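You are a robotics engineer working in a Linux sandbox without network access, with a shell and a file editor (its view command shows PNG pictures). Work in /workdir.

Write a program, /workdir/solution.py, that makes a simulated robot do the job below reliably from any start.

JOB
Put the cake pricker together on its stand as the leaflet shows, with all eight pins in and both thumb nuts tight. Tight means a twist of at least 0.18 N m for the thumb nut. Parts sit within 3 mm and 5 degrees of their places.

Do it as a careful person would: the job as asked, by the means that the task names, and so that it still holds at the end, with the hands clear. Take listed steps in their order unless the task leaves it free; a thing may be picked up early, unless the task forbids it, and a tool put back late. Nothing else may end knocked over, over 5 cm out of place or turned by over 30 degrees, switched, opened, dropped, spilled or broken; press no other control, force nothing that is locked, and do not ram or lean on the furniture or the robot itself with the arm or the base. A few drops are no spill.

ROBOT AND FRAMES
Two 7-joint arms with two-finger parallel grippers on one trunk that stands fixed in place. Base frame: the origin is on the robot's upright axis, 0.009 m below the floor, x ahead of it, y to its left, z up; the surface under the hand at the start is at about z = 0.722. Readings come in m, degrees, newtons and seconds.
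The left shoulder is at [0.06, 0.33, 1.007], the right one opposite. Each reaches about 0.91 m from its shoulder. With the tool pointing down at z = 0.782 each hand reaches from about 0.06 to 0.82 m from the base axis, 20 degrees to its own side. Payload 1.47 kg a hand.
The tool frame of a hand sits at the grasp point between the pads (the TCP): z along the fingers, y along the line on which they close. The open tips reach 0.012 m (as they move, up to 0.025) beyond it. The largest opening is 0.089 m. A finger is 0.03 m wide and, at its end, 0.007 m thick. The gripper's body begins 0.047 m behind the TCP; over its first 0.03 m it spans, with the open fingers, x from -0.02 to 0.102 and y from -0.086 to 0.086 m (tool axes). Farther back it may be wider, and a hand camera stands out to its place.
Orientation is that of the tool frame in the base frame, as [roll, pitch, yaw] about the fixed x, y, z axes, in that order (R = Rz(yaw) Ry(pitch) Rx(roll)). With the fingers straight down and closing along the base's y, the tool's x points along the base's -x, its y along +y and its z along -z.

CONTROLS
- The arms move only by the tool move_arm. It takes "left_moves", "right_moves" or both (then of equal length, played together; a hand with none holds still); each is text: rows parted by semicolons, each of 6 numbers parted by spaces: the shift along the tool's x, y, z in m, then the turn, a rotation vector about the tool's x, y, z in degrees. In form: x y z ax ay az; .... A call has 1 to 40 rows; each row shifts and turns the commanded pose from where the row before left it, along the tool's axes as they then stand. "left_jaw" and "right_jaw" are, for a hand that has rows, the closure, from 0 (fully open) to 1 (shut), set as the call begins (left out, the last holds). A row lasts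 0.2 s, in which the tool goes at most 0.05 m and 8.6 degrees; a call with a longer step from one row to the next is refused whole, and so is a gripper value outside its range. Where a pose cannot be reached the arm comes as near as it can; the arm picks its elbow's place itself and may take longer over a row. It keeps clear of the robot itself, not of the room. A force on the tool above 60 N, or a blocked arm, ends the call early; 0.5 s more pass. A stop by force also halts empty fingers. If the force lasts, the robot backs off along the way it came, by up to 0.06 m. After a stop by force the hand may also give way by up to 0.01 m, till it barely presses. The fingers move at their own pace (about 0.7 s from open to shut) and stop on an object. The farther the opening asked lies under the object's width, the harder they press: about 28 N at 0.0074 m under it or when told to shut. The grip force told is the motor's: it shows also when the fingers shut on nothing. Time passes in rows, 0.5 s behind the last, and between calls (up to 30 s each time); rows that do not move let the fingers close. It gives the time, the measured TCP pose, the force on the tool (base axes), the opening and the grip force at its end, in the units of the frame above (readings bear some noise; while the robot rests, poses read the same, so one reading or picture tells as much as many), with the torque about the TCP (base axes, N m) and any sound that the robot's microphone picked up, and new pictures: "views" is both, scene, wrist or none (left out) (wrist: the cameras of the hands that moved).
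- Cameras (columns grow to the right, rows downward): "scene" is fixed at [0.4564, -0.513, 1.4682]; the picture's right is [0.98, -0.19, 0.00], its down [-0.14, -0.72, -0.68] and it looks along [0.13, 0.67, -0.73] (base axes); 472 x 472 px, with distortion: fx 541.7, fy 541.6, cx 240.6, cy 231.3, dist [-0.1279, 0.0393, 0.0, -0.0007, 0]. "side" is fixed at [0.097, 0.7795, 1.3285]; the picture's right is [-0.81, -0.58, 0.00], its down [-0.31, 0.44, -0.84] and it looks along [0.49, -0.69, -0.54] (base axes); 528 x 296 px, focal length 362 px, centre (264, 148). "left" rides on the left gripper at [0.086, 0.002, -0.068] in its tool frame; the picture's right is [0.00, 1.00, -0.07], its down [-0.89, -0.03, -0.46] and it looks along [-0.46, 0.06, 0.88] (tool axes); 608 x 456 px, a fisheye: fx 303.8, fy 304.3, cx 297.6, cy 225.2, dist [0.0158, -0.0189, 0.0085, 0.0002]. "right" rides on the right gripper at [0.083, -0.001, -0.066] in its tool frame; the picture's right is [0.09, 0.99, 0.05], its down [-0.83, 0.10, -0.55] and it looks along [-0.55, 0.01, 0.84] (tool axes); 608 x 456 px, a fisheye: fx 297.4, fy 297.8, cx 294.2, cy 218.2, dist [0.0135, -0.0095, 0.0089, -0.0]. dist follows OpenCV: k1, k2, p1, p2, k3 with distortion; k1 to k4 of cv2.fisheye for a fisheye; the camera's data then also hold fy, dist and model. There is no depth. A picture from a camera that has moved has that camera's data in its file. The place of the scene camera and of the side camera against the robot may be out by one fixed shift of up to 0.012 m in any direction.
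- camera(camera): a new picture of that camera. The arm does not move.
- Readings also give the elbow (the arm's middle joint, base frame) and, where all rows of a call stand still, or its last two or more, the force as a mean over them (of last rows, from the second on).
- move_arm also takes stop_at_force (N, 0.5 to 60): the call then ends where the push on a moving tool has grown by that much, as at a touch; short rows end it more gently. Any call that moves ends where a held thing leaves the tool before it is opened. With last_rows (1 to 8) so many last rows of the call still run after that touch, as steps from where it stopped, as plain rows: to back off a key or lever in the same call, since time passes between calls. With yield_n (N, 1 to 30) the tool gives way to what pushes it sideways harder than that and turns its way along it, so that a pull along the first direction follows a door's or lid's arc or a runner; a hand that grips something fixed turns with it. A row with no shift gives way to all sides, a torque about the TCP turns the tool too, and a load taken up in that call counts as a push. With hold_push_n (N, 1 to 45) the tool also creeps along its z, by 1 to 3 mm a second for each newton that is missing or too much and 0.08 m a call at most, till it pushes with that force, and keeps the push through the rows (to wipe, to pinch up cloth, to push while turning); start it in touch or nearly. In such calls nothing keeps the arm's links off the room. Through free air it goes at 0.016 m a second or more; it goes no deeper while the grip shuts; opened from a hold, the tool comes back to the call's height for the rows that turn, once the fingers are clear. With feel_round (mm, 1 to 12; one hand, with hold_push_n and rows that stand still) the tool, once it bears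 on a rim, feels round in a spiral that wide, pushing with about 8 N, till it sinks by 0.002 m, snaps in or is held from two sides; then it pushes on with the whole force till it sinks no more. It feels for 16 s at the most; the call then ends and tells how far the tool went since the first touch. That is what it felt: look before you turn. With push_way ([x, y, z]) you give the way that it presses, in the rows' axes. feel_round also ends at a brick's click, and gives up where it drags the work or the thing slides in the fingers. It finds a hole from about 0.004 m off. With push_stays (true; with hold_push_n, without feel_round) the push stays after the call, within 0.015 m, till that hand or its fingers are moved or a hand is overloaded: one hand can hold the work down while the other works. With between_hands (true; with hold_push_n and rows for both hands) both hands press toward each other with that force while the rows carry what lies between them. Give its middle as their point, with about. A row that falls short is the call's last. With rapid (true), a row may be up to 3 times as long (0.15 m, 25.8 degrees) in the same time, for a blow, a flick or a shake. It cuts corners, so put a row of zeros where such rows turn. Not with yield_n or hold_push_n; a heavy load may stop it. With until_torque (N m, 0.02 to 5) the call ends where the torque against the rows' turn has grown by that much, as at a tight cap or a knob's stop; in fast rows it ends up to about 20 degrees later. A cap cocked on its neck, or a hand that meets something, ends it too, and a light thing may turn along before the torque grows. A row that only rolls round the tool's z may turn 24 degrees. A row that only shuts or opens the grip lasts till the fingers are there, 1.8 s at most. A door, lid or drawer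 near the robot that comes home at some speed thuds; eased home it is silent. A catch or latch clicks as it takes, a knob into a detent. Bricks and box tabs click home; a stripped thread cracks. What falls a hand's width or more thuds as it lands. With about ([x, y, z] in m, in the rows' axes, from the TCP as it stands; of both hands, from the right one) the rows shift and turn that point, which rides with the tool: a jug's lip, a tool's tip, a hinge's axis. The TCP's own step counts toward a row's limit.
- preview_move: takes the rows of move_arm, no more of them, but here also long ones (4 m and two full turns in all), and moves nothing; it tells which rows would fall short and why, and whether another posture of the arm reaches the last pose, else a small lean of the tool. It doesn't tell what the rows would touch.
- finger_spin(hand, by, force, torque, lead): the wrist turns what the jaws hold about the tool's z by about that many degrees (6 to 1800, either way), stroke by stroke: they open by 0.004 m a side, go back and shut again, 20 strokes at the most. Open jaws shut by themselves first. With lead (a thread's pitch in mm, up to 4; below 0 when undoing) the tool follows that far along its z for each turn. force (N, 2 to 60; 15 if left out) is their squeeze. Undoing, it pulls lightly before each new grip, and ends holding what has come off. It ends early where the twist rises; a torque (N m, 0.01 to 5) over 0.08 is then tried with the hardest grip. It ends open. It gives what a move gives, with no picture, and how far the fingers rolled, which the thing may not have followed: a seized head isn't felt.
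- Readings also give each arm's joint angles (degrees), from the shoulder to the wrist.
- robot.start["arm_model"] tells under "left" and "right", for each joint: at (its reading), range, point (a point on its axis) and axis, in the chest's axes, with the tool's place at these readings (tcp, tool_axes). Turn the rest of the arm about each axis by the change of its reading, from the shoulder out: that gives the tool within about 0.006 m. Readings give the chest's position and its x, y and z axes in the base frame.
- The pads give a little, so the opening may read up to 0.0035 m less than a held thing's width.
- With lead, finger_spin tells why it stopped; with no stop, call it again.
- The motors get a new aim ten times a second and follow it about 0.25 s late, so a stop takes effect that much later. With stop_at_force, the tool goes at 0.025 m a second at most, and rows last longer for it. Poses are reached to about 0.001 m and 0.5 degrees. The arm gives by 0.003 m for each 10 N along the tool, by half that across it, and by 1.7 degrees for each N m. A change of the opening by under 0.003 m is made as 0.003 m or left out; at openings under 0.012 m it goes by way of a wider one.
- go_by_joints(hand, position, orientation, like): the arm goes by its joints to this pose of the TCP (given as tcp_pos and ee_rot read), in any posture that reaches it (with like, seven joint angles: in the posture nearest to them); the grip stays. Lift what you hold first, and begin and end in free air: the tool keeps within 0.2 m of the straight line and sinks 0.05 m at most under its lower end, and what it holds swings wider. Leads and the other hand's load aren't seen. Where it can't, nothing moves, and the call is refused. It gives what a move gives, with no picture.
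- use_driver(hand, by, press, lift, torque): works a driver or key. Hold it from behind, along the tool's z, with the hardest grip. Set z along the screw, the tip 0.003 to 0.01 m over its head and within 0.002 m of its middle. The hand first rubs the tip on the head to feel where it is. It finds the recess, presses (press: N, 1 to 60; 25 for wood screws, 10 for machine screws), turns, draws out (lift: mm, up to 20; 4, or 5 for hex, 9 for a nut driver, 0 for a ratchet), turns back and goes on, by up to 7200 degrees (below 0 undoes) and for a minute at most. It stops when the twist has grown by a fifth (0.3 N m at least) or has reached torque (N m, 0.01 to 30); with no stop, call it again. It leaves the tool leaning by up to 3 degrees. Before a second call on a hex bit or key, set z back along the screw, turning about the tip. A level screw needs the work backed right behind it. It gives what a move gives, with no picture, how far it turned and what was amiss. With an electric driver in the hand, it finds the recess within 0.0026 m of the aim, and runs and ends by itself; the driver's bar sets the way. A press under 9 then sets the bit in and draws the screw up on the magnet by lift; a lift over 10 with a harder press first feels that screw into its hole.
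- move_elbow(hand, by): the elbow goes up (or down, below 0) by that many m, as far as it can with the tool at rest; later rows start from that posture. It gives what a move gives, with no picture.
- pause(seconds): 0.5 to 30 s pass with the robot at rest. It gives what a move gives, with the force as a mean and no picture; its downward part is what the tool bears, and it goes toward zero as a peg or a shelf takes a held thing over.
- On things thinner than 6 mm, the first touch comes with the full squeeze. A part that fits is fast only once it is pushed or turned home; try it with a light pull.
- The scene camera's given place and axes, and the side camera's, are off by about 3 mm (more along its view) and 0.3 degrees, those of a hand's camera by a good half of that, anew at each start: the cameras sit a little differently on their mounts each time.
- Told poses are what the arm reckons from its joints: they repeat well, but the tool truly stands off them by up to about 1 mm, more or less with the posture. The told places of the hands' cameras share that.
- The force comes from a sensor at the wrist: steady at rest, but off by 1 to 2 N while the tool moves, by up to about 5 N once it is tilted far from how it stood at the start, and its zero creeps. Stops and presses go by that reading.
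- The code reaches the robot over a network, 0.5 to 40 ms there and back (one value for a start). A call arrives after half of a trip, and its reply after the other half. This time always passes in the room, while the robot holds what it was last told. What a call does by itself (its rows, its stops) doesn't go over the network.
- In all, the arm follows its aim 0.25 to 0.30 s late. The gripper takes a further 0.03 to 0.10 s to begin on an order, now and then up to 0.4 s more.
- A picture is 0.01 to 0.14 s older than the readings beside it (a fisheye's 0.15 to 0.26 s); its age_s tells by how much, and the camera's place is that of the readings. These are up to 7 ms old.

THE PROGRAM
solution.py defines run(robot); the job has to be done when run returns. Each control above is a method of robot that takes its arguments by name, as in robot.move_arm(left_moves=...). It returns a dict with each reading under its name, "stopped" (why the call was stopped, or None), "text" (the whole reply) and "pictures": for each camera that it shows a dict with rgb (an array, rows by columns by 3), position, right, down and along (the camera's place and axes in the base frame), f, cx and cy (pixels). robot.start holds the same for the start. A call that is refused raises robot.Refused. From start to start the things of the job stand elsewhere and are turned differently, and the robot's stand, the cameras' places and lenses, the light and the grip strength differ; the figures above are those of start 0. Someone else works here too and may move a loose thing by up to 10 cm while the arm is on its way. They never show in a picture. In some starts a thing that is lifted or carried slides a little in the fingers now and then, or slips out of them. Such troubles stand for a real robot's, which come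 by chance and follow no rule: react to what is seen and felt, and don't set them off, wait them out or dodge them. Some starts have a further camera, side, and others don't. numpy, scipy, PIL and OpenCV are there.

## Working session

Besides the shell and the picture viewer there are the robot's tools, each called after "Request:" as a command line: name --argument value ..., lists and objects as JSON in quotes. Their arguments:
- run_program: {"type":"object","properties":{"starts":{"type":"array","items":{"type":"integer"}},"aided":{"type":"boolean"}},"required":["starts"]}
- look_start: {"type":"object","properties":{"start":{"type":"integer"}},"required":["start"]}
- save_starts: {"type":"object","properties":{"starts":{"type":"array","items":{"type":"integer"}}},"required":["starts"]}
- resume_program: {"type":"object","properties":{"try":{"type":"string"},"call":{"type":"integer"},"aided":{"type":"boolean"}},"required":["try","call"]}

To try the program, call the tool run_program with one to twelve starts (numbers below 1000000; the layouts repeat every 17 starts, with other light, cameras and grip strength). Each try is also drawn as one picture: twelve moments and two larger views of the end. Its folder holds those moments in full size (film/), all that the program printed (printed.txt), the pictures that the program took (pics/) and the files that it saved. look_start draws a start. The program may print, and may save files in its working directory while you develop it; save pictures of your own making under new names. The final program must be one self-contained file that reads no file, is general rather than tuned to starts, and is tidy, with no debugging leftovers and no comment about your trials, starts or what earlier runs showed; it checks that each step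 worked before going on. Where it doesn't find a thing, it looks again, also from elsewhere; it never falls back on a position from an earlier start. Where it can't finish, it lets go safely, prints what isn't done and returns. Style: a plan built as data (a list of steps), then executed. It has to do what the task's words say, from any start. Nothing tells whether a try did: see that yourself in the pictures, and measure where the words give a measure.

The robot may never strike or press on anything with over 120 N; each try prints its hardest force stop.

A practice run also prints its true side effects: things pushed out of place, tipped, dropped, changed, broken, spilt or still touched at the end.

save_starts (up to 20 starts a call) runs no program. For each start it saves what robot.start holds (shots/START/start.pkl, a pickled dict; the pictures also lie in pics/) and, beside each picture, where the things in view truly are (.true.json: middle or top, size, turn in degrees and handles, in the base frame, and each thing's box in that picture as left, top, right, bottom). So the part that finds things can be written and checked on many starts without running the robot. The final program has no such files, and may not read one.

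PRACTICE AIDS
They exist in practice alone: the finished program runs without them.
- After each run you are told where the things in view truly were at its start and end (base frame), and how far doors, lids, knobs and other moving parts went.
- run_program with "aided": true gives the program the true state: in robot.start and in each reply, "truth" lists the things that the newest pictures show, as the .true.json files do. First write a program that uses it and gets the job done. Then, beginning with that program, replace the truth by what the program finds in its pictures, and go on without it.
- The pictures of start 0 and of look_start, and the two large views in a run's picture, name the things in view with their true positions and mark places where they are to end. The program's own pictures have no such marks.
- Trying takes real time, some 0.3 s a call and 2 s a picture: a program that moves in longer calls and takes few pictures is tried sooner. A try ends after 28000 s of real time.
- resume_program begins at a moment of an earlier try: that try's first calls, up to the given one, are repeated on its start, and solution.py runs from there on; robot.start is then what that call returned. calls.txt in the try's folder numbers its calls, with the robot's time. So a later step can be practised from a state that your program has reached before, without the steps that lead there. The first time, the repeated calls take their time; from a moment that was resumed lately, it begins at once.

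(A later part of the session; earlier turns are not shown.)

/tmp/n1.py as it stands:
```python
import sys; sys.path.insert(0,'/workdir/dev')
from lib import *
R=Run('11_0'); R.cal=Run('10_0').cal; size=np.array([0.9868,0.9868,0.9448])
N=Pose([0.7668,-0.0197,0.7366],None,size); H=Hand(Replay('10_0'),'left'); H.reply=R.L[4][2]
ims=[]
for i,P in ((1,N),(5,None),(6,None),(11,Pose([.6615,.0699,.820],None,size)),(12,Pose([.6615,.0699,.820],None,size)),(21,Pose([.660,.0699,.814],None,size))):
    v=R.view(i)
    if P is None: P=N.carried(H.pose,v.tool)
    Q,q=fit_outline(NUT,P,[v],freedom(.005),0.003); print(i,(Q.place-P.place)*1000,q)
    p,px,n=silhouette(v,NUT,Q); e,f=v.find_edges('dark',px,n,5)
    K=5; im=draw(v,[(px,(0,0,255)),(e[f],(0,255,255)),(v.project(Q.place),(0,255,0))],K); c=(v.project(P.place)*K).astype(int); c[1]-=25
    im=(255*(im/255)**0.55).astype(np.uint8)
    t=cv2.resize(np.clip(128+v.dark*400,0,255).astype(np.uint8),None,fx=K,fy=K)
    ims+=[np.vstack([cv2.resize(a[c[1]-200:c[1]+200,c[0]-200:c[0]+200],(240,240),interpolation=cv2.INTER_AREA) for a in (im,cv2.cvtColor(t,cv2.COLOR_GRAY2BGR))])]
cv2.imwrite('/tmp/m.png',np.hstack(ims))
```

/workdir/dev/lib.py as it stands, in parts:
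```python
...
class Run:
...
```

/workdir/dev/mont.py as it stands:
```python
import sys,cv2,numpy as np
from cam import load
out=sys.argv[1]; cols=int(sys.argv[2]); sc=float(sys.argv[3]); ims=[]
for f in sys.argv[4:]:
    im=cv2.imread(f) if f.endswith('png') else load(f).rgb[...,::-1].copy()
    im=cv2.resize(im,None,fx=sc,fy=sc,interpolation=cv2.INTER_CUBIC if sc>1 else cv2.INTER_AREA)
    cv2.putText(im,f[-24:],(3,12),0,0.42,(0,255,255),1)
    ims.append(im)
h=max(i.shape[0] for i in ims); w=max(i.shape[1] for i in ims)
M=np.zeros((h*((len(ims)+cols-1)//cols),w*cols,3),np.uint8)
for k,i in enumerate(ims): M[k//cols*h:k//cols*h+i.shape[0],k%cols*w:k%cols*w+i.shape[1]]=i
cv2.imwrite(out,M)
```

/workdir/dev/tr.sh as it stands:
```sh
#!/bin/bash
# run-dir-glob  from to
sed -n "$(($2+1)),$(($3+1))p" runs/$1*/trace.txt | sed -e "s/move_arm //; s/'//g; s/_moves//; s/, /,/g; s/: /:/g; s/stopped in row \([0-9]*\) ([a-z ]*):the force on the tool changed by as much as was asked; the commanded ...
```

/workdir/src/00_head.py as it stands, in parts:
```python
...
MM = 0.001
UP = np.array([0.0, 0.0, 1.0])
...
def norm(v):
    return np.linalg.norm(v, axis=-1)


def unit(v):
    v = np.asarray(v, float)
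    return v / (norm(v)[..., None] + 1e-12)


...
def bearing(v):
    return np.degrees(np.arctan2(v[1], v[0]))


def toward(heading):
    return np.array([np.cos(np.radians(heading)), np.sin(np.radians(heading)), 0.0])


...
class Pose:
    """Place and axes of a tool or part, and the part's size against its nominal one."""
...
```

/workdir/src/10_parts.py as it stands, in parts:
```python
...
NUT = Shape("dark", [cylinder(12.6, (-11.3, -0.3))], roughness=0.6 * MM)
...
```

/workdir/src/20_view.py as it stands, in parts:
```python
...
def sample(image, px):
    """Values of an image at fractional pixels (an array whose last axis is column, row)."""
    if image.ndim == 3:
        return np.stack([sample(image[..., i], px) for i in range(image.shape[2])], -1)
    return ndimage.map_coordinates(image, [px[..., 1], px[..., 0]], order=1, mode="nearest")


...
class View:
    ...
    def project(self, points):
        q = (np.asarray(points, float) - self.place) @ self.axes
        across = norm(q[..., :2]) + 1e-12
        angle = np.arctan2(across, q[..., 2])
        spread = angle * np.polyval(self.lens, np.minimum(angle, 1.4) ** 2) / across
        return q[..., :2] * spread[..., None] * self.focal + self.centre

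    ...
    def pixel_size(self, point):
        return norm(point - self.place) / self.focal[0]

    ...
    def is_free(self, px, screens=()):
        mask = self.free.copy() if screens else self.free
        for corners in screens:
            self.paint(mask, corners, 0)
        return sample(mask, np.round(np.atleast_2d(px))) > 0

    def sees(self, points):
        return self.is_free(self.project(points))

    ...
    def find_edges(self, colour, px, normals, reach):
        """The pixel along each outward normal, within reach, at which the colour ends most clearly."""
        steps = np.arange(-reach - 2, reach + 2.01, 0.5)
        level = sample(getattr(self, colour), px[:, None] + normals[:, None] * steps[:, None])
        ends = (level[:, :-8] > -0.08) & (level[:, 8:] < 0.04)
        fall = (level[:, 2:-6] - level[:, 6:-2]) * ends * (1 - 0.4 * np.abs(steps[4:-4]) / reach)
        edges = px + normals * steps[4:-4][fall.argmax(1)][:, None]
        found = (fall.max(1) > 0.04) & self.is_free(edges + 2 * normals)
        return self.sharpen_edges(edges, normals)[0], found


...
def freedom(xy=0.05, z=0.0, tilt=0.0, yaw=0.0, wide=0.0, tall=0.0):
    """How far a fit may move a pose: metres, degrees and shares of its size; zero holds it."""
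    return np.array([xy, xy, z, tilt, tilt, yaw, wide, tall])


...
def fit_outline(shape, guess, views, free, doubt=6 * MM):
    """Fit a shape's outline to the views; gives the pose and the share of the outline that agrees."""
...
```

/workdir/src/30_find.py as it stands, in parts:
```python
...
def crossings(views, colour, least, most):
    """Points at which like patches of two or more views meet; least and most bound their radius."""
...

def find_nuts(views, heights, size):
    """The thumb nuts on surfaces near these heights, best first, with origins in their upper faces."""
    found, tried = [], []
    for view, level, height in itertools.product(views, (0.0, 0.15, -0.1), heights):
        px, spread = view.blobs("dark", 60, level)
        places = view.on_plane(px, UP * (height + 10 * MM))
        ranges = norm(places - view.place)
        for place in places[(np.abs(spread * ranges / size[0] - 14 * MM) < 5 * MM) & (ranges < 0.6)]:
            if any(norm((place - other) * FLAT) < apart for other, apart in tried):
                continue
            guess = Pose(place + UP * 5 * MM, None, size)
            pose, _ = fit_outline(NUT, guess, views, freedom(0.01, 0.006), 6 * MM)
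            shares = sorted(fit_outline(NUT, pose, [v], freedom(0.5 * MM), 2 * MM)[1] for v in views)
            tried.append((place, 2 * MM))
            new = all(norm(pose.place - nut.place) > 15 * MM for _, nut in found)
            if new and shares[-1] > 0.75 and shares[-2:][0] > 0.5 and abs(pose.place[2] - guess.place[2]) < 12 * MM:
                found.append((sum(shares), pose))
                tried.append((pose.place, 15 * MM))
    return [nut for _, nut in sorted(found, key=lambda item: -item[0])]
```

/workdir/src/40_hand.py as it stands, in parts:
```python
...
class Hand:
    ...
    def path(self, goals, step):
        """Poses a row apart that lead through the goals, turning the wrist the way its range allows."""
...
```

Request:
run_program --starts '[1,3]'

```text
start 1: the program ran to its end; ended at 681 s after 229 calls; force stops 0; side effects: none; picture: runs/015_start1/film.png
truly, at the start (base frame, m): pricker stand middle [0.637, 0.162, 0.733], turned -95.0 degrees; pin plate middle [0.534, 0.414, 0.733], turned 85.0 degrees; pricker pin middle [0.66, -0.036, 0.736], turned 124.0 degrees; pricker pin middle [0.671, -0.073, 0.736], turned 149.0 degrees; pricker pin middle [0.683, -0.11, 0.736], turned 168.0 degrees; pricker pin middle [0.694, -0.147, 0.736], turned 26.0 degrees; pricker pin middle [0.613, -0.05, 0.736], turned -172.0 degrees; pricker pin middle [0.625, -0.087, 0.736], turned 168.0 degrees; pricker pin middle [0.636, -0.124, 0.736], turned 73.0 degrees; pricker pin middle [0.648, -0.161, 0.736], turned -73.0 degrees; pricker cover middle [0.637, 0.408, 0.739], turned 103.0 degrees; thumb nut middle [0.737, -0.15, 0.713], turned 46.0 degrees; thumb nut middle [0.695, -0.045, 0.713], turned -156.0 degrees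; plate board middle [0.582, 0.399, 0.707], turned -83.0 degrees; pin board middle [0.649, -0.1, 0.727], turned -73.0 degrees; pricker leaflet middle [0.842, 0.181, 0.826], turned -79.0 degrees
truly, at the end (base frame, m): pricker stand middle [0.637, 0.162, 0.733], turned -95.0 degrees; pin plate middle [0.637, 0.162, 0.771], turned -95.0 degrees; pricker pin middle [0.652, 0.146, 0.744], turned 166.0 degrees; pricker pin middle [0.65, 0.117, 0.744], turned 160.0 degrees; pricker pin middle [0.655, 0.175, 0.744], turned -140.0 degrees; pricker pin middle [0.657, 0.204, 0.744], turned -170.0 degrees; pricker cover middle [0.638, 0.162, 0.795], turned 85.0 degrees; thumb nut middle [0.642, 0.228, 0.786], turned 116.0 degrees; thumb nut middle [0.696, -0.044, 0.713], turned -156.0 degrees; plate board middle [0.582, 0.399, 0.707], turned -83.0 degrees
Could not set thumb nut 2 on its stud: the thumb nut is not where it was.
   (call 173)
Could not set thumb nut 2 on its stud: the thumb nut is not where it was.
   (call 191)
Could not set thumb nut 2 on its stud: the thumb nut is not where it was.
   (call 209)
Could not set thumb nut 2 on its stud: the thumb nut is not where it was.
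   (call 227)
Not done: set thumb nut 2 on its stud; screw thumb nut 2 down; tighten thumb nut 1; tighten thumb nut 2; take the hands clear.

start 3: the program ran to its end; ended at 489 s after 197 calls; force stops 0; side effects: none; picture: runs/015_start3/film.png
truly, at the start (base frame, m): pricker stand middle [0.678, 0.174, 0.827], turned -96.0 degrees; pin plate middle [0.52, 0.491, 0.828], turned 65.0 degrees; pricker pin middle [0.662, -0.055, 0.83], turned -79.0 degrees; pricker pin middle [0.67, -0.095, 0.83], turned 37.0 degrees; pricker pin middle [0.677, -0.136, 0.83], turned -120.0 degrees; pricker pin middle [0.692, -0.193, 0.83], turned 83.0 degrees; pricker pin middle [0.595, -0.074, 0.83], turned -112.0 degrees; pricker pin middle [0.619, -0.105, 0.83], turned -110.0 degrees; pricker pin middle [0.608, -0.146, 0.83], turned 139.0 degrees; pricker pin middle [0.634, -0.185, 0.83], turned -152.0 degrees; pricker cover middle [0.643, 0.484, 0.835], turned 88.0 degrees; thumb nut middle [0.896, -0.264, 0.796], turned 30.0 degrees; thumb nut middle [0.725, -0.051, 0.805], turned 87.0 degrees; pin board middle [0.643, -0.121, 0.82], turned -79.0 degrees
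truly, at the end (base frame, m): pricker stand middle [0.678, 0.174, 0.827], turned -96.0 degrees; pin plate middle [0.678, 0.174, 0.869], turned -96.0 degrees; pricker pin middle [0.694, 0.157, 0.839], turned -95.0 degrees; pricker pin middle [0.631, 0.025, 0.792], turned -2.0 degrees; pricker pin middle [0.662, 0.192, 0.839], turned -78.0 degrees; pricker pin middle [0.659, 0.161, 0.839], turned 143.0 degrees; pricker pin middle [0.701, 0.219, 0.839], turned -82.0 degrees; pricker pin middle [0.697, 0.188, 0.839], turned -87.0 degrees; pricker pin middle [0.69, 0.126, 0.839], turned 159.0 degrees; pricker pin middle [0.666, 0.222, 0.839], turned -107.0 degrees; pricker cover middle [0.643, 0.484, 0.835], turned 88.0 degrees; thumb nut middle [0.896, -0.264, 0.796], turned 30.0 degrees; thumb nut middle [0.725, -0.051, 0.805], turned 87.0 degrees; plate board middle [0.588, 0.486, 0.799], turned -92.0 degrees
Could not put pin 1 into the front row: the left hand was stopped: stopped in row 8 (left hand): the held thing left the tool; the commanded pose is now the measured one.
   (call 75)
Could not put pin 4 into the front row: no such part is to be seen.
   (call 136)
Could not put pin 4 into the front row: no such part is to be seen.
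   (call 154)
Could not put pin 4 into the front row: no such part is to be seen.
   (call 174)
Could not put pin 4 into the front row: no such part is to be seen.
   (call 195)
Not done: put pin 4 into the front row; put the cover on the pins; set thumb nut 1 on its stud; screw thumb nut 1 down; set thumb nut 2 on its stud; screw thumb nut 2 down; tighten thumb nut 1; tighten thumb nut 2; take the hands clear.
```

```bash
cd /workdir; grep -v track_stand runs/015_start1/notes.txt | sed -n '1,12p;34,62p' | cut -c1-250; dev/tr.sh 015_start3 72 76 200; python3 dev/mont.py /tmp/m.png 3 0.75 15_1:172 15_1:173 15_1:14 15_3:120 15_3:121 15_3:125 2>&1 | tail -1; grep -c . runs/015_start3/trace.txt; awk '/wrist/{printf "%s ",$1}' runs/015_start3/trace.txt
```

```text
0 STEP 0 find the parts
7    measure_stand  [637.2 161.9 755.2] y84.93 t0.0 d [-0.5 -0.4  0.4] q0.94
7    measure_stand  [636.8 161.6 755.2] y84.86 t0.0 d [-0.4 -0.3  0.1] q0.99
7 stock False [0.972 0.972 0.961] table 0.6994 [637.2 161.9 755.2] y84.93 t0.0 ['[534.1 413.7 724.8] y85.11 t0.2', '[637.5 408.6 723. ] y102.60 t1.3'] 8 ['[ 737.7 -150.1  721. ] y0.00 t0.0']
13 stock True [0.972 0.972 0.961] table 0.6994 [637.7 162.3 754.8] y84.87 t0.0 ['[534.1 413.8 724.5] y85.18 t0.0', '[637.5 408.4 723. ] y102.71 t1.3'] 8 ['[ 737.8 -150.5  720.7] y0.00 t0.0', '[695.  -45.7 719.8] y0.00 t0.0']
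13 STEP 1 put the pin plate on the stand
16    fetch_flat plate [533.6 414.3 725.5] y85.22 t0.3 d [-0.5  0.5  0.9] q1.00
16    fetch_flat plate [533.5 413.8 725.1] y85.22 t0.0 d [-0.  -0.5 -0.4] q1.00
21    check_load plate [533.2 414.1 875.9] y85.09 t0.4 d [-0.5 -0.2 -0.6] q1.00
22    check_load plate [567.  167.7 813.5] y-5.22 t0.1 d [-0.1 -0.4  0.4] q1.00
27    mount plate [637.  161.  762.9] y85.01 t0.1 d [ 0.2 -0.7 -0.1] q1.00
27 STEP 2 put pin 1 into the back row
114    grasp [ 647.8 -161.7  761.5] y0.00 t0.0 right h16 l4
115    fetch_pin  [ 649.  -160.6  761.5] y0.00 t0.0 d [1.2 1.1 0. ] q1.00
126 STEP 10 put the cover on the pins
129    fetch_flat cover [637.  408.2 722.2] y102.94 t0.6 d [-0.5 -0.2 -0.8] q0.95
129    fetch_flat cover [637.1 407.9 722.2] y102.62 t0.0 d [ 0.1 -0.3 -0. ] q0.95
134    check_load cover [636.6 407.8 853.7] y102.66 t0.2 d [-0.3 -0.3  0.2] q0.95
135    check_load cover [568.1 170.3 826.5] y85.03 t0.3 d [ 0.2  0.2 -0.4] q0.99
140    mount cover [637.7 162.3 778.1] y84.85 t0.3 d [0.9 0.1 0.9] q0.99
140 STEP 11 set thumb nut 1 on its stud
140    grasp [ 737.8 -150.5  720.7] y0.00 t0.0 right h-5 l24
145    fetch_nut  [ 737.6 -150.1  721.1] y0.00 t0.0 d [-0.2  0.4  0.4] q0.92
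145    fetch_nut  [ 737.6 -150.3  721.1] y0.00 t0.0 d [ 0.  -0.2  0. ] q0.89
147    fetch_nut  [ 737.2 -150.2  720. ] y0.00 t0.0 d [-0.4  0.1  0. ] q0.89
150    start_nut  [575.8 110.5 870.6] y45.44 t0.1 d [0.  0.2 0. ] q1.00
160 STEP 12 screw thumb nut 1 down
165    reach_nut  [644.1 227.7 799.3] y0.00 t0.0 d [-0.1 -0.1  3.8] q0.90
171 STEP 13 set thumb nut 2 on its stud
171    grasp [695.  -45.7 719.8] y0.00 t0.0 left h19 l12
173    fetch_nut  [695.3 -44.6 720.5] y0.00 t0.0 d [0.4 1.2 0.7] q0.44
173    fetch_nut  [695.2 -44.7 720.5] y0.00 t0.0 d [-0.1 -0.1  0. ] q0.41
173 FAILED set thumb nut 2 on its stud
181 stock False [0.972 0.972 0.961] table 0.6994 [637.8 161.9 756.3] y85.21 t0.0 [] 0 []
187 stock True [0.972 0.972 0.961] table 0.6994 [637.8 162.1 756.1] y85.11 t0.0 [] 0 ['[695.3 -45.4 720. ] y0.00 t0.0']
187    grasp [695.3 -45.4 720. ] y0.00 t0.0 left h19 l12
191    fetch_nut  [695.2 -44.7 720.2] y0.00 t0.0 d [-0.1  0.7  0.2] q0.41
191    fetch_nut  [695.2 -44.7 720.2] y0.00 t0.0 d [0. 0. 0.] q0.39
191 FAILED set thumb nut 2 on its stud
199 stock False [0.972 0.972 0.961] table 0.6994 [637.5 161.8 755.6] y85.06 t0.0 [] 0 []
205 stock True [0.972 0.972 0.961] table 0.6994 [637.5 162.  755.3] y85.00 t0.0 [] 0 ['[695.  -44.9 720.3] y0.00 t0.0']
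72 {left:7,saf:3} 177.2 [0.6725,-0.0967,0.8811] [179.9,-16.0,-9.9] [0.3,-0.6,0.7] [0.09,0.08,0.03] 0.0208 0.0 [43,53,-12,58,3,56,26]  
73 {left:3,left_jaw:1.0} 178.6 [0.6725,-0.0968,0.8812] [179.9,-16.0,-9.9] [0.3,-0.6,0.6] [0.08,0.06,0.03] 0.0109 28.4 [43,53,-12,58,3,56,26]  
74 {left:8} 180.8 [0.6726,-0.0962,0.9454] [179.9,-16.0,-9.9] [0.3,-0.5,0.2] [0.08,0.07,0.03] 0.0109 27.5 [42,51,-12,50,3,65,25]  
75 {left:15,V} 182.8 [0.6351,0.0669,1.0021] [179.7,-16.3,-12.3] [0.1,-0.6,0.5] [0.08,0.04,0.01] 0.0 22.5 [37,19,-14,92,2,53,12] stopped in row 8 (left hand):the held thing left the tool; the commanded
76 {left:15} 186.4 [0.4198,0.4998,1.068] [179.9,-0.2,25.3] [0.3,-0.5,0.4] [0.08,0.05,-0.01] 0.0 22.8 [16,-20,-35,116,-12,80,10]  
IndexError: list index out of range
198
1 2 5 6 7 8 13 14 19 20 25 33 34 39 45 46 51 57 58 63 69 70 75 78 79 80 84 85 86 87 90 91 92 93 94 97 98 99 104 110 111 116 122 125 130 136 137 138 141 142 143 144 147 148 149 150 153 154 157 158 161 162 163 164 167 168 169 170 173 174 177 178 181 182 183 184 187 188 189 190 194 195 
```

```bash
cd /workdir && dev/tr.sh 015_start1 150 170 150 | cut -d' ' -f1,2,4,6,7,8 | head -11; python3 dev/mont.py /tmp/m.png 3 0.75 15_1:172 15_1:173 15_1:135 15_3:80 15_3:87 15_3:136 2>&1 | tail -1
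```

```text
150 {right:17,V} [0.5743,0.1088,0.8875] [0.1,0.4,0.3] [-0.06,0.03,-0.02] 0.0253
151 {right:12} [0.6421,0.2275,0.8255] [0.1,0.3,0.3] [-0.05,0.04,-0.02] 0.0253
152 {right:3} [0.6421,0.2275,0.8254] [0.0,0.3,0.1] [-0.04,0.02,-0.02] 0.0253
153 {right:19,saf:4} [0.6417,0.2275,0.8171] [-0.7,-0.1,0.7] [-0.09,0.05,-0.02] 0.0253
154 {right:3} [0.6417,0.2277,0.8209] [0.1,0.3,0.2] [-0.05,0.03,-0.02] 0.0253
155 {right:3} [0.6413,0.2267,0.8208] [0.2,0.0,0.0] [0.0,0.04,0.0] 0.0253
156 {right:14,saf:4} [0.6413,0.2269,0.8145] [0.3,0.5,0.6] [-0.03,0.04,-0.03] 0.0253
157 {right:3} [0.6411,0.2269,0.8165] [-0.6,-0.5,-2.4] [0.08,0.04,-0.03] 0.0253
158 {right:11,saf:3} [0.6413,0.2267,0.8146] [-0.1,0.1,0.8] [0.02,0.04,-0.01] 0.0253
159 {right:3,right_jaw:0.626} [0.6414,0.2267,0.8147] [0.2,0.1,0.4] [-0.02,0.05,0.0] 0.0333
160 {right:5} [0.6418,0.2261,0.8495] [0.2,0.5,0.2] [-0.07,0.04,-0.02] 0.0333
```

View /tmp/m.png

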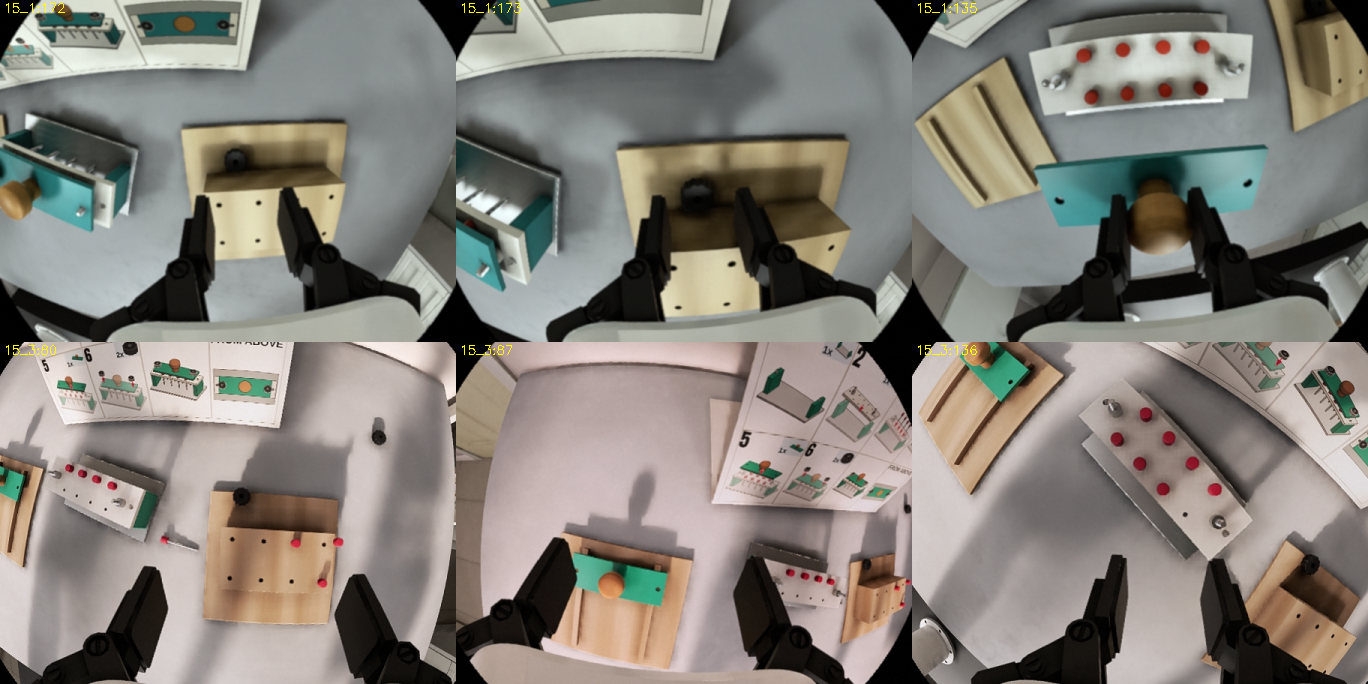

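```bash
cd /workdir && python3 - <<'E'
p='src/20_view.py'; s=open(p).read()
s=s.replace("ends = (level[:, :-8] > -0.08) & (level[:, 8:] < 0.04)","ends = (level[:, :-8] > -0.08) * np.where(level[:, 8:] < 0.04, 1.0, 0.5 * (colour == \"dark\"))")
open(p,'w').write(s)
p='src/30_find.py'; s=open(p).read()
s=s.replace("def find_nuts(",'''def find_shaft(views, head, headings, slopes):
    """The direction in which a thin line runs from a pin's head, and how plainly it shows."""
    ways = np.array([toward(a) * np.cos(np.radians(b)) + UP * np.sin(np.radians(b)) for a in headings for b in slopes])
    points = head + ways[:, None] * np.linspace(9, 47, 18)[:, None] * MM
    total, weight = 0, 1e-6
    for view in views:
        if view.sees(head)[0] and norm(view.place - head) < 0.5:
            px, size = view.project(points), view.pixel_size(head)
            across = unit((px[:, -1] - px[:, 0])[:, ::-1] * (1, -1))
            steps = np.array([-3.2, -1.2, 0, 1.2, 3.2]) * MM / size + (-1, 0, 0, 0, 1)
            level = np.log(sample(view.grey, px[:, :, None] + across[:, None, None] * steps[:, None]) + 20)
            left, right = level[..., 1:4] - level[..., :1], level[..., 1:4] - level[..., 4:]
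            ridge = np.sqrt(np.clip(left * right, 0, 4 * np.minimum(left ** 2, right ** 2))).mean(2)
            ridge = np.minimum(ridge, 0.3) * view.is_free(px)
            total, weight = total + np.sort(ridge, axis=1)[:, :13].mean(1) / size ** 2, weight + 1 / size ** 2
    score = total / weight + np.zeros(len(ways))
    return ways[score.argmax()], score.max()


def find_nuts(''')
open(p,'w').write(s)
E
cat > /tmp/l1.py <<'E'
import sys; sys.path.insert(0,'/workdir/dev')
from lib import *
R=Run('15_3')
for idx in ((79,80,84,85),(86,87,91,92),(93,94,97,98)):
    V=[R.view(i) for i in idx]
    for h in crossings(V,'red',4.3*MM,8.5*MM):
        w,q=find_shaft(V,h,range(0,360,3),range(-30,7,3)); print(h*1000,round(bearing(w)),round(np.degrees(np.arcsin(w[2]))),round(q,3),(h+w*0.026)*1000)
    print()
R=Run('15_1'); size=np.array([.972,.972,.961])
for i in (172,173):
    p,q=fit_outline(NUT,Pose([.695,-.0457,.7198],None,size),[R.view(i)],freedom(.005,.002)); print(p.place*1000,q)
E
python3 /tmp/l1.py;  python3 /tmp/n1.py
```

```text
[690.64 126.94 866.25] 72 -21 0.067 [698.14 150.03 856.94]
[631.91  51.57 796.97] -87 -12 0.088 [633.24  26.18 791.56]
[700.82 219.07 866.27] -78 0 0.058 [706.22 193.64 866.27]
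[694.18 157.65 866.34] 72 -24 0.066 [701.52 180.24 855.77]
[697.51 188.2  866.44] -96 6 0.064 [694.81 162.48 869.15]
[ 635.31 -183.31  859.95] -33 -30 0.06 [ 654.19 -195.58  846.95]
[ 692.5  -191.07  859.71] -168 -12 0.209 [ 667.62 -196.36  854.3 ]
[ 677.72 -134.4   859.19] 72 -24 0.015 [ 685.06 -111.81  848.61]

[690.8  126.16 866.21] 84 -18 0.07 [693.38 150.75 858.18]
[697.57 187.6  866.13] 84 -15 0.078 [700.2  212.58 859.4 ]
[700.85 218.19 866.56] -93 6 0.081 [699.5  192.37 869.27]
[694.26 156.83 866.36] 84 -12 0.07 [696.92 182.12 860.95]
[ 692.56 -192.82  858.15] -165 6 0.155 [ 667.58 -199.52  860.87]
[ 635.03 -184.94  857.91] -9 -18 0.028 [ 659.45 -188.81  849.88]
[ 677.65 -135.67  857.64] 63 3 0.014 [ 689.44 -112.54  859.  ]
[1103.25  272.37  841.4 ] 0 -30 0.0 [1125.77  272.37  828.4 ]
[1140.83   37.7   807.42] 0 -30 0.0 [1163.35   37.7   794.42]

[631.44  51.7  796.53] -84 -12 0.085 [634.1   26.41 791.12]
[ 634.41 -184.34  856.37] -21 -30 0.026 [ 655.43 -192.41  843.37]

[695.37 -44.61 720.89] 0.8181818181818182
[695.13 -44.84 720.11] 0.5714285714285714
1 [-0.07 -0.46  0.  ] 0.9574468085106383
5 [0.01 0.75 0.  ] 1.0
6 [-0.14  0.74  0.  ] 0.8809523809523809
11 [-0.18 -0.14  0.  ] 0.8928571428571429
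12 [-0.06 -0.23  0.  ] 0.7647058823529411
21 [0.2  0.34 0.  ] 0.8695652173913043
```

```bash
cd /workdir && wc -l src/*.py && cat src/00_head.py src/10_parts.py
```

```text
  125 src/00_head.py
   42 src/10_parts.py
  313 src/20_view.py
  193 src/30_find.py
  195 src/40_hand.py
  166 src/50_job.py
  302 src/60_steps.py
   47 src/70_plan.py
 1383 total
"""Assemble the cake pricker on its stand: plate, eight pins, cover and two thumb nuts.

The parts are found with the hand cameras by fitting their known proportions to the pictures.
The job is a list of steps (see make_plan); each step is checked before the next begins.
"""
import itertools
from collections import namedtuple
from functools import cache, cached_property, partial

import cv2
import numpy as np
from scipy import ndimage
from scipy.optimize import linear_sum_assignment
from scipy.spatial.transform import Rotation

MM = 0.001
UP = np.array([0.0, 0.0, 1.0])
FLAT = np.array([1.0, 1.0, 0.0])


class Setback(Exception):
    """A step did not go as expected; it may be tried again after a new look."""


# ---------------------------------------------------------------- geometry

def norm(v):
    return np.linalg.norm(v, axis=-1)


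def unit(v):
    v = np.asarray(v, float)
    return v / (norm(v)[..., None] + 1e-12)


def wrap(angle, period=360.0):
    return (angle + period / 2) % period - period / 2


def bearing(v):
    return np.degrees(np.arctan2(v[1], v[0]))


def toward(heading):
    return np.array([np.cos(np.radians(heading)), np.sin(np.radians(heading)), 0.0])


def turn(axis, angle):
    return Rotation.from_rotvec(unit(axis) * angle, degrees=True).as_matrix()


def turn_vector(matrix):
    return Rotation.from_matrix(matrix).as_rotvec(degrees=True)


def angle_between(a, b):
    return np.degrees(np.arccos(np.clip((unit(a) * unit(b)).sum(-1), -1, 1)))


class Pose:
    """Place and axes of a tool or part, and the part's size against its nominal one."""

    def __init__(self, place, axes=None, size=(1.0, 1.0, 1.0)):
        self.place = np.array(place, float)
        self.axes = np.eye(3) if axes is None else np.array(axes, float)
        self.size = np.array(size, float)

    def at(self, points):
        return self.place + (np.asarray(points, float) * self.size) @ self.axes.T

    def local(self, points):
        return (np.asarray(points, float) - self.place) @ self.axes / self.size

    def shifted(self, by):
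        return Pose(self.place + by, self.axes, self.size)

    def raised(self, by):
        return self.shifted(UP * by)

    def turned(self, rotation, about=None):
        about = self.place if about is None else about
        return Pose(about + rotation @ (self.place - about), rotation @ self.axes, self.size)

    def carried(self, old, new):
        """Where this pose goes when it is fixed to a frame that moves from old to new."""
        return self.turned(new.axes @ old.axes.T, old.place).shifted(new.place - old.place)

    @property
    def heading(self):
        return bearing(self.axes[:, 0])

    @property
    def tilt(self):
        return angle_between(self.axes[:, 2], UP)


ORIGIN = Pose((0, 0, 0))


def box(xs, ys, zs):
    return np.array(list(itertools.product(xs, ys, zs)), float) * MM


def cylinder(radius, zs):
    return np.array([radius * toward(a) + z * UP for z in zs for a in range(0, 360, 15)]) * MM


def clearance(points, obstacles):
    """The least distance from points to obstacles, each a pose and a box; negative inside one."""
    least = np.inf
    for pose, corners in obstacles:
        local = pose.local(points)
        outside = np.maximum(corners.min(0) - local, local - corners.max(0))
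        least = min(least, (norm(np.maximum(outside, 0)) + np.minimum(outside.max(1), 0)).min())
    return least


def search_pattern(pitch, length, breadth):
    """Level offsets on a honeycomb within an ellipse of these half axes (mm), likeliest first."""
    grid = np.array([(i + j % 2 / 2, j * 0.87, 0) for i in range(-9, 10) for j in range(-9, 10)]) * pitch
    spread = np.hypot(grid[:, 0] / length, grid[:, 1] / breadth)
    order = np.argsort(spread, kind="stable")
    return grid[order][spread[order] <= 1] * MM


# ---------------------------------------------------------------- the parts' proportions
# Figures are nominal millimetres; the true width and height scales are measured in each run.

Shape = namedtuple("Shape", "colour solids screens roughness", defaults=((), 0.0))

STAND_TOP = 58 * MM
STAND = Shape("teal", [box((side * 77, side * 89), (-27.7, 27.7), (-51.6, -0.3)) for side in (-1, 1)])
DOWEL_HEIGHT = 13 * MM

PLATE_THICKNESS = 8 * MM
PLATE_WIDTH = 56 * MM
PLATE = Shape("white", [box((-92, 92), (-28, 28), (-8, 0))])
PIN_HOLES = box((45, 15, -15, -45), (-17, 17), (0,))
BACK_ROW, FRONT_ROW = (0, 2, 4, 6), (1, 3, 5, 7)
DOWEL_HOLES = box((83, -83), (0,), (0,))
STUDS = box((68, -68), (0,), (0,))
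STUD_HEIGHT = 25 * MM

HEAD_WIDTH = 11 * MM
HEAD_HEIGHT = 10 * MM
SHAFT_LENGTH = 48 * MM
HEAD = Shape("red", [cylinder(5.4, (-4.75, 4.75))])
BLOCK_HOLES = box((-60, -20, 20, 60), (-25, 25), (0,))

COVER_THICKNESS = 5 * MM
KNOB_WIDTH = 38 * MM
KNOB = np.vstack([cylinder(21, (17, 38)), cylinder(14, (0, 44))])
COVER = Shape("teal", [box((-78, 78), (-27.9, 27.9), (-5.2, 0))], screens=[KNOB])

NUT_WIDTH = 25 * MM
NUT_HEIGHT = 15 * MM
NUT = Shape("dark", [cylinder(12.6, (-11.3, -0.3))], roughness=0.6 * MM)

# Heights of the upper faces of the mounted parts above the top of the stand.
PLATE_LEVEL = PLATE_THICKNESS
COVER_LEVEL = PLATE_LEVEL + HEAD_HEIGHT + COVER_THICKNESS

# Room that the stand and the parts on it take up, from the top of the stand.
ASSEMBLY = [box((-94, 94), (-50, 50), (-90, -52)), box((-92, 92), (-28, 28), (-90, 23)),
            box((-81, 81), (-13, 13), (0, 45)), box((-19, 19), (-19, 19), (0, 65))]
```

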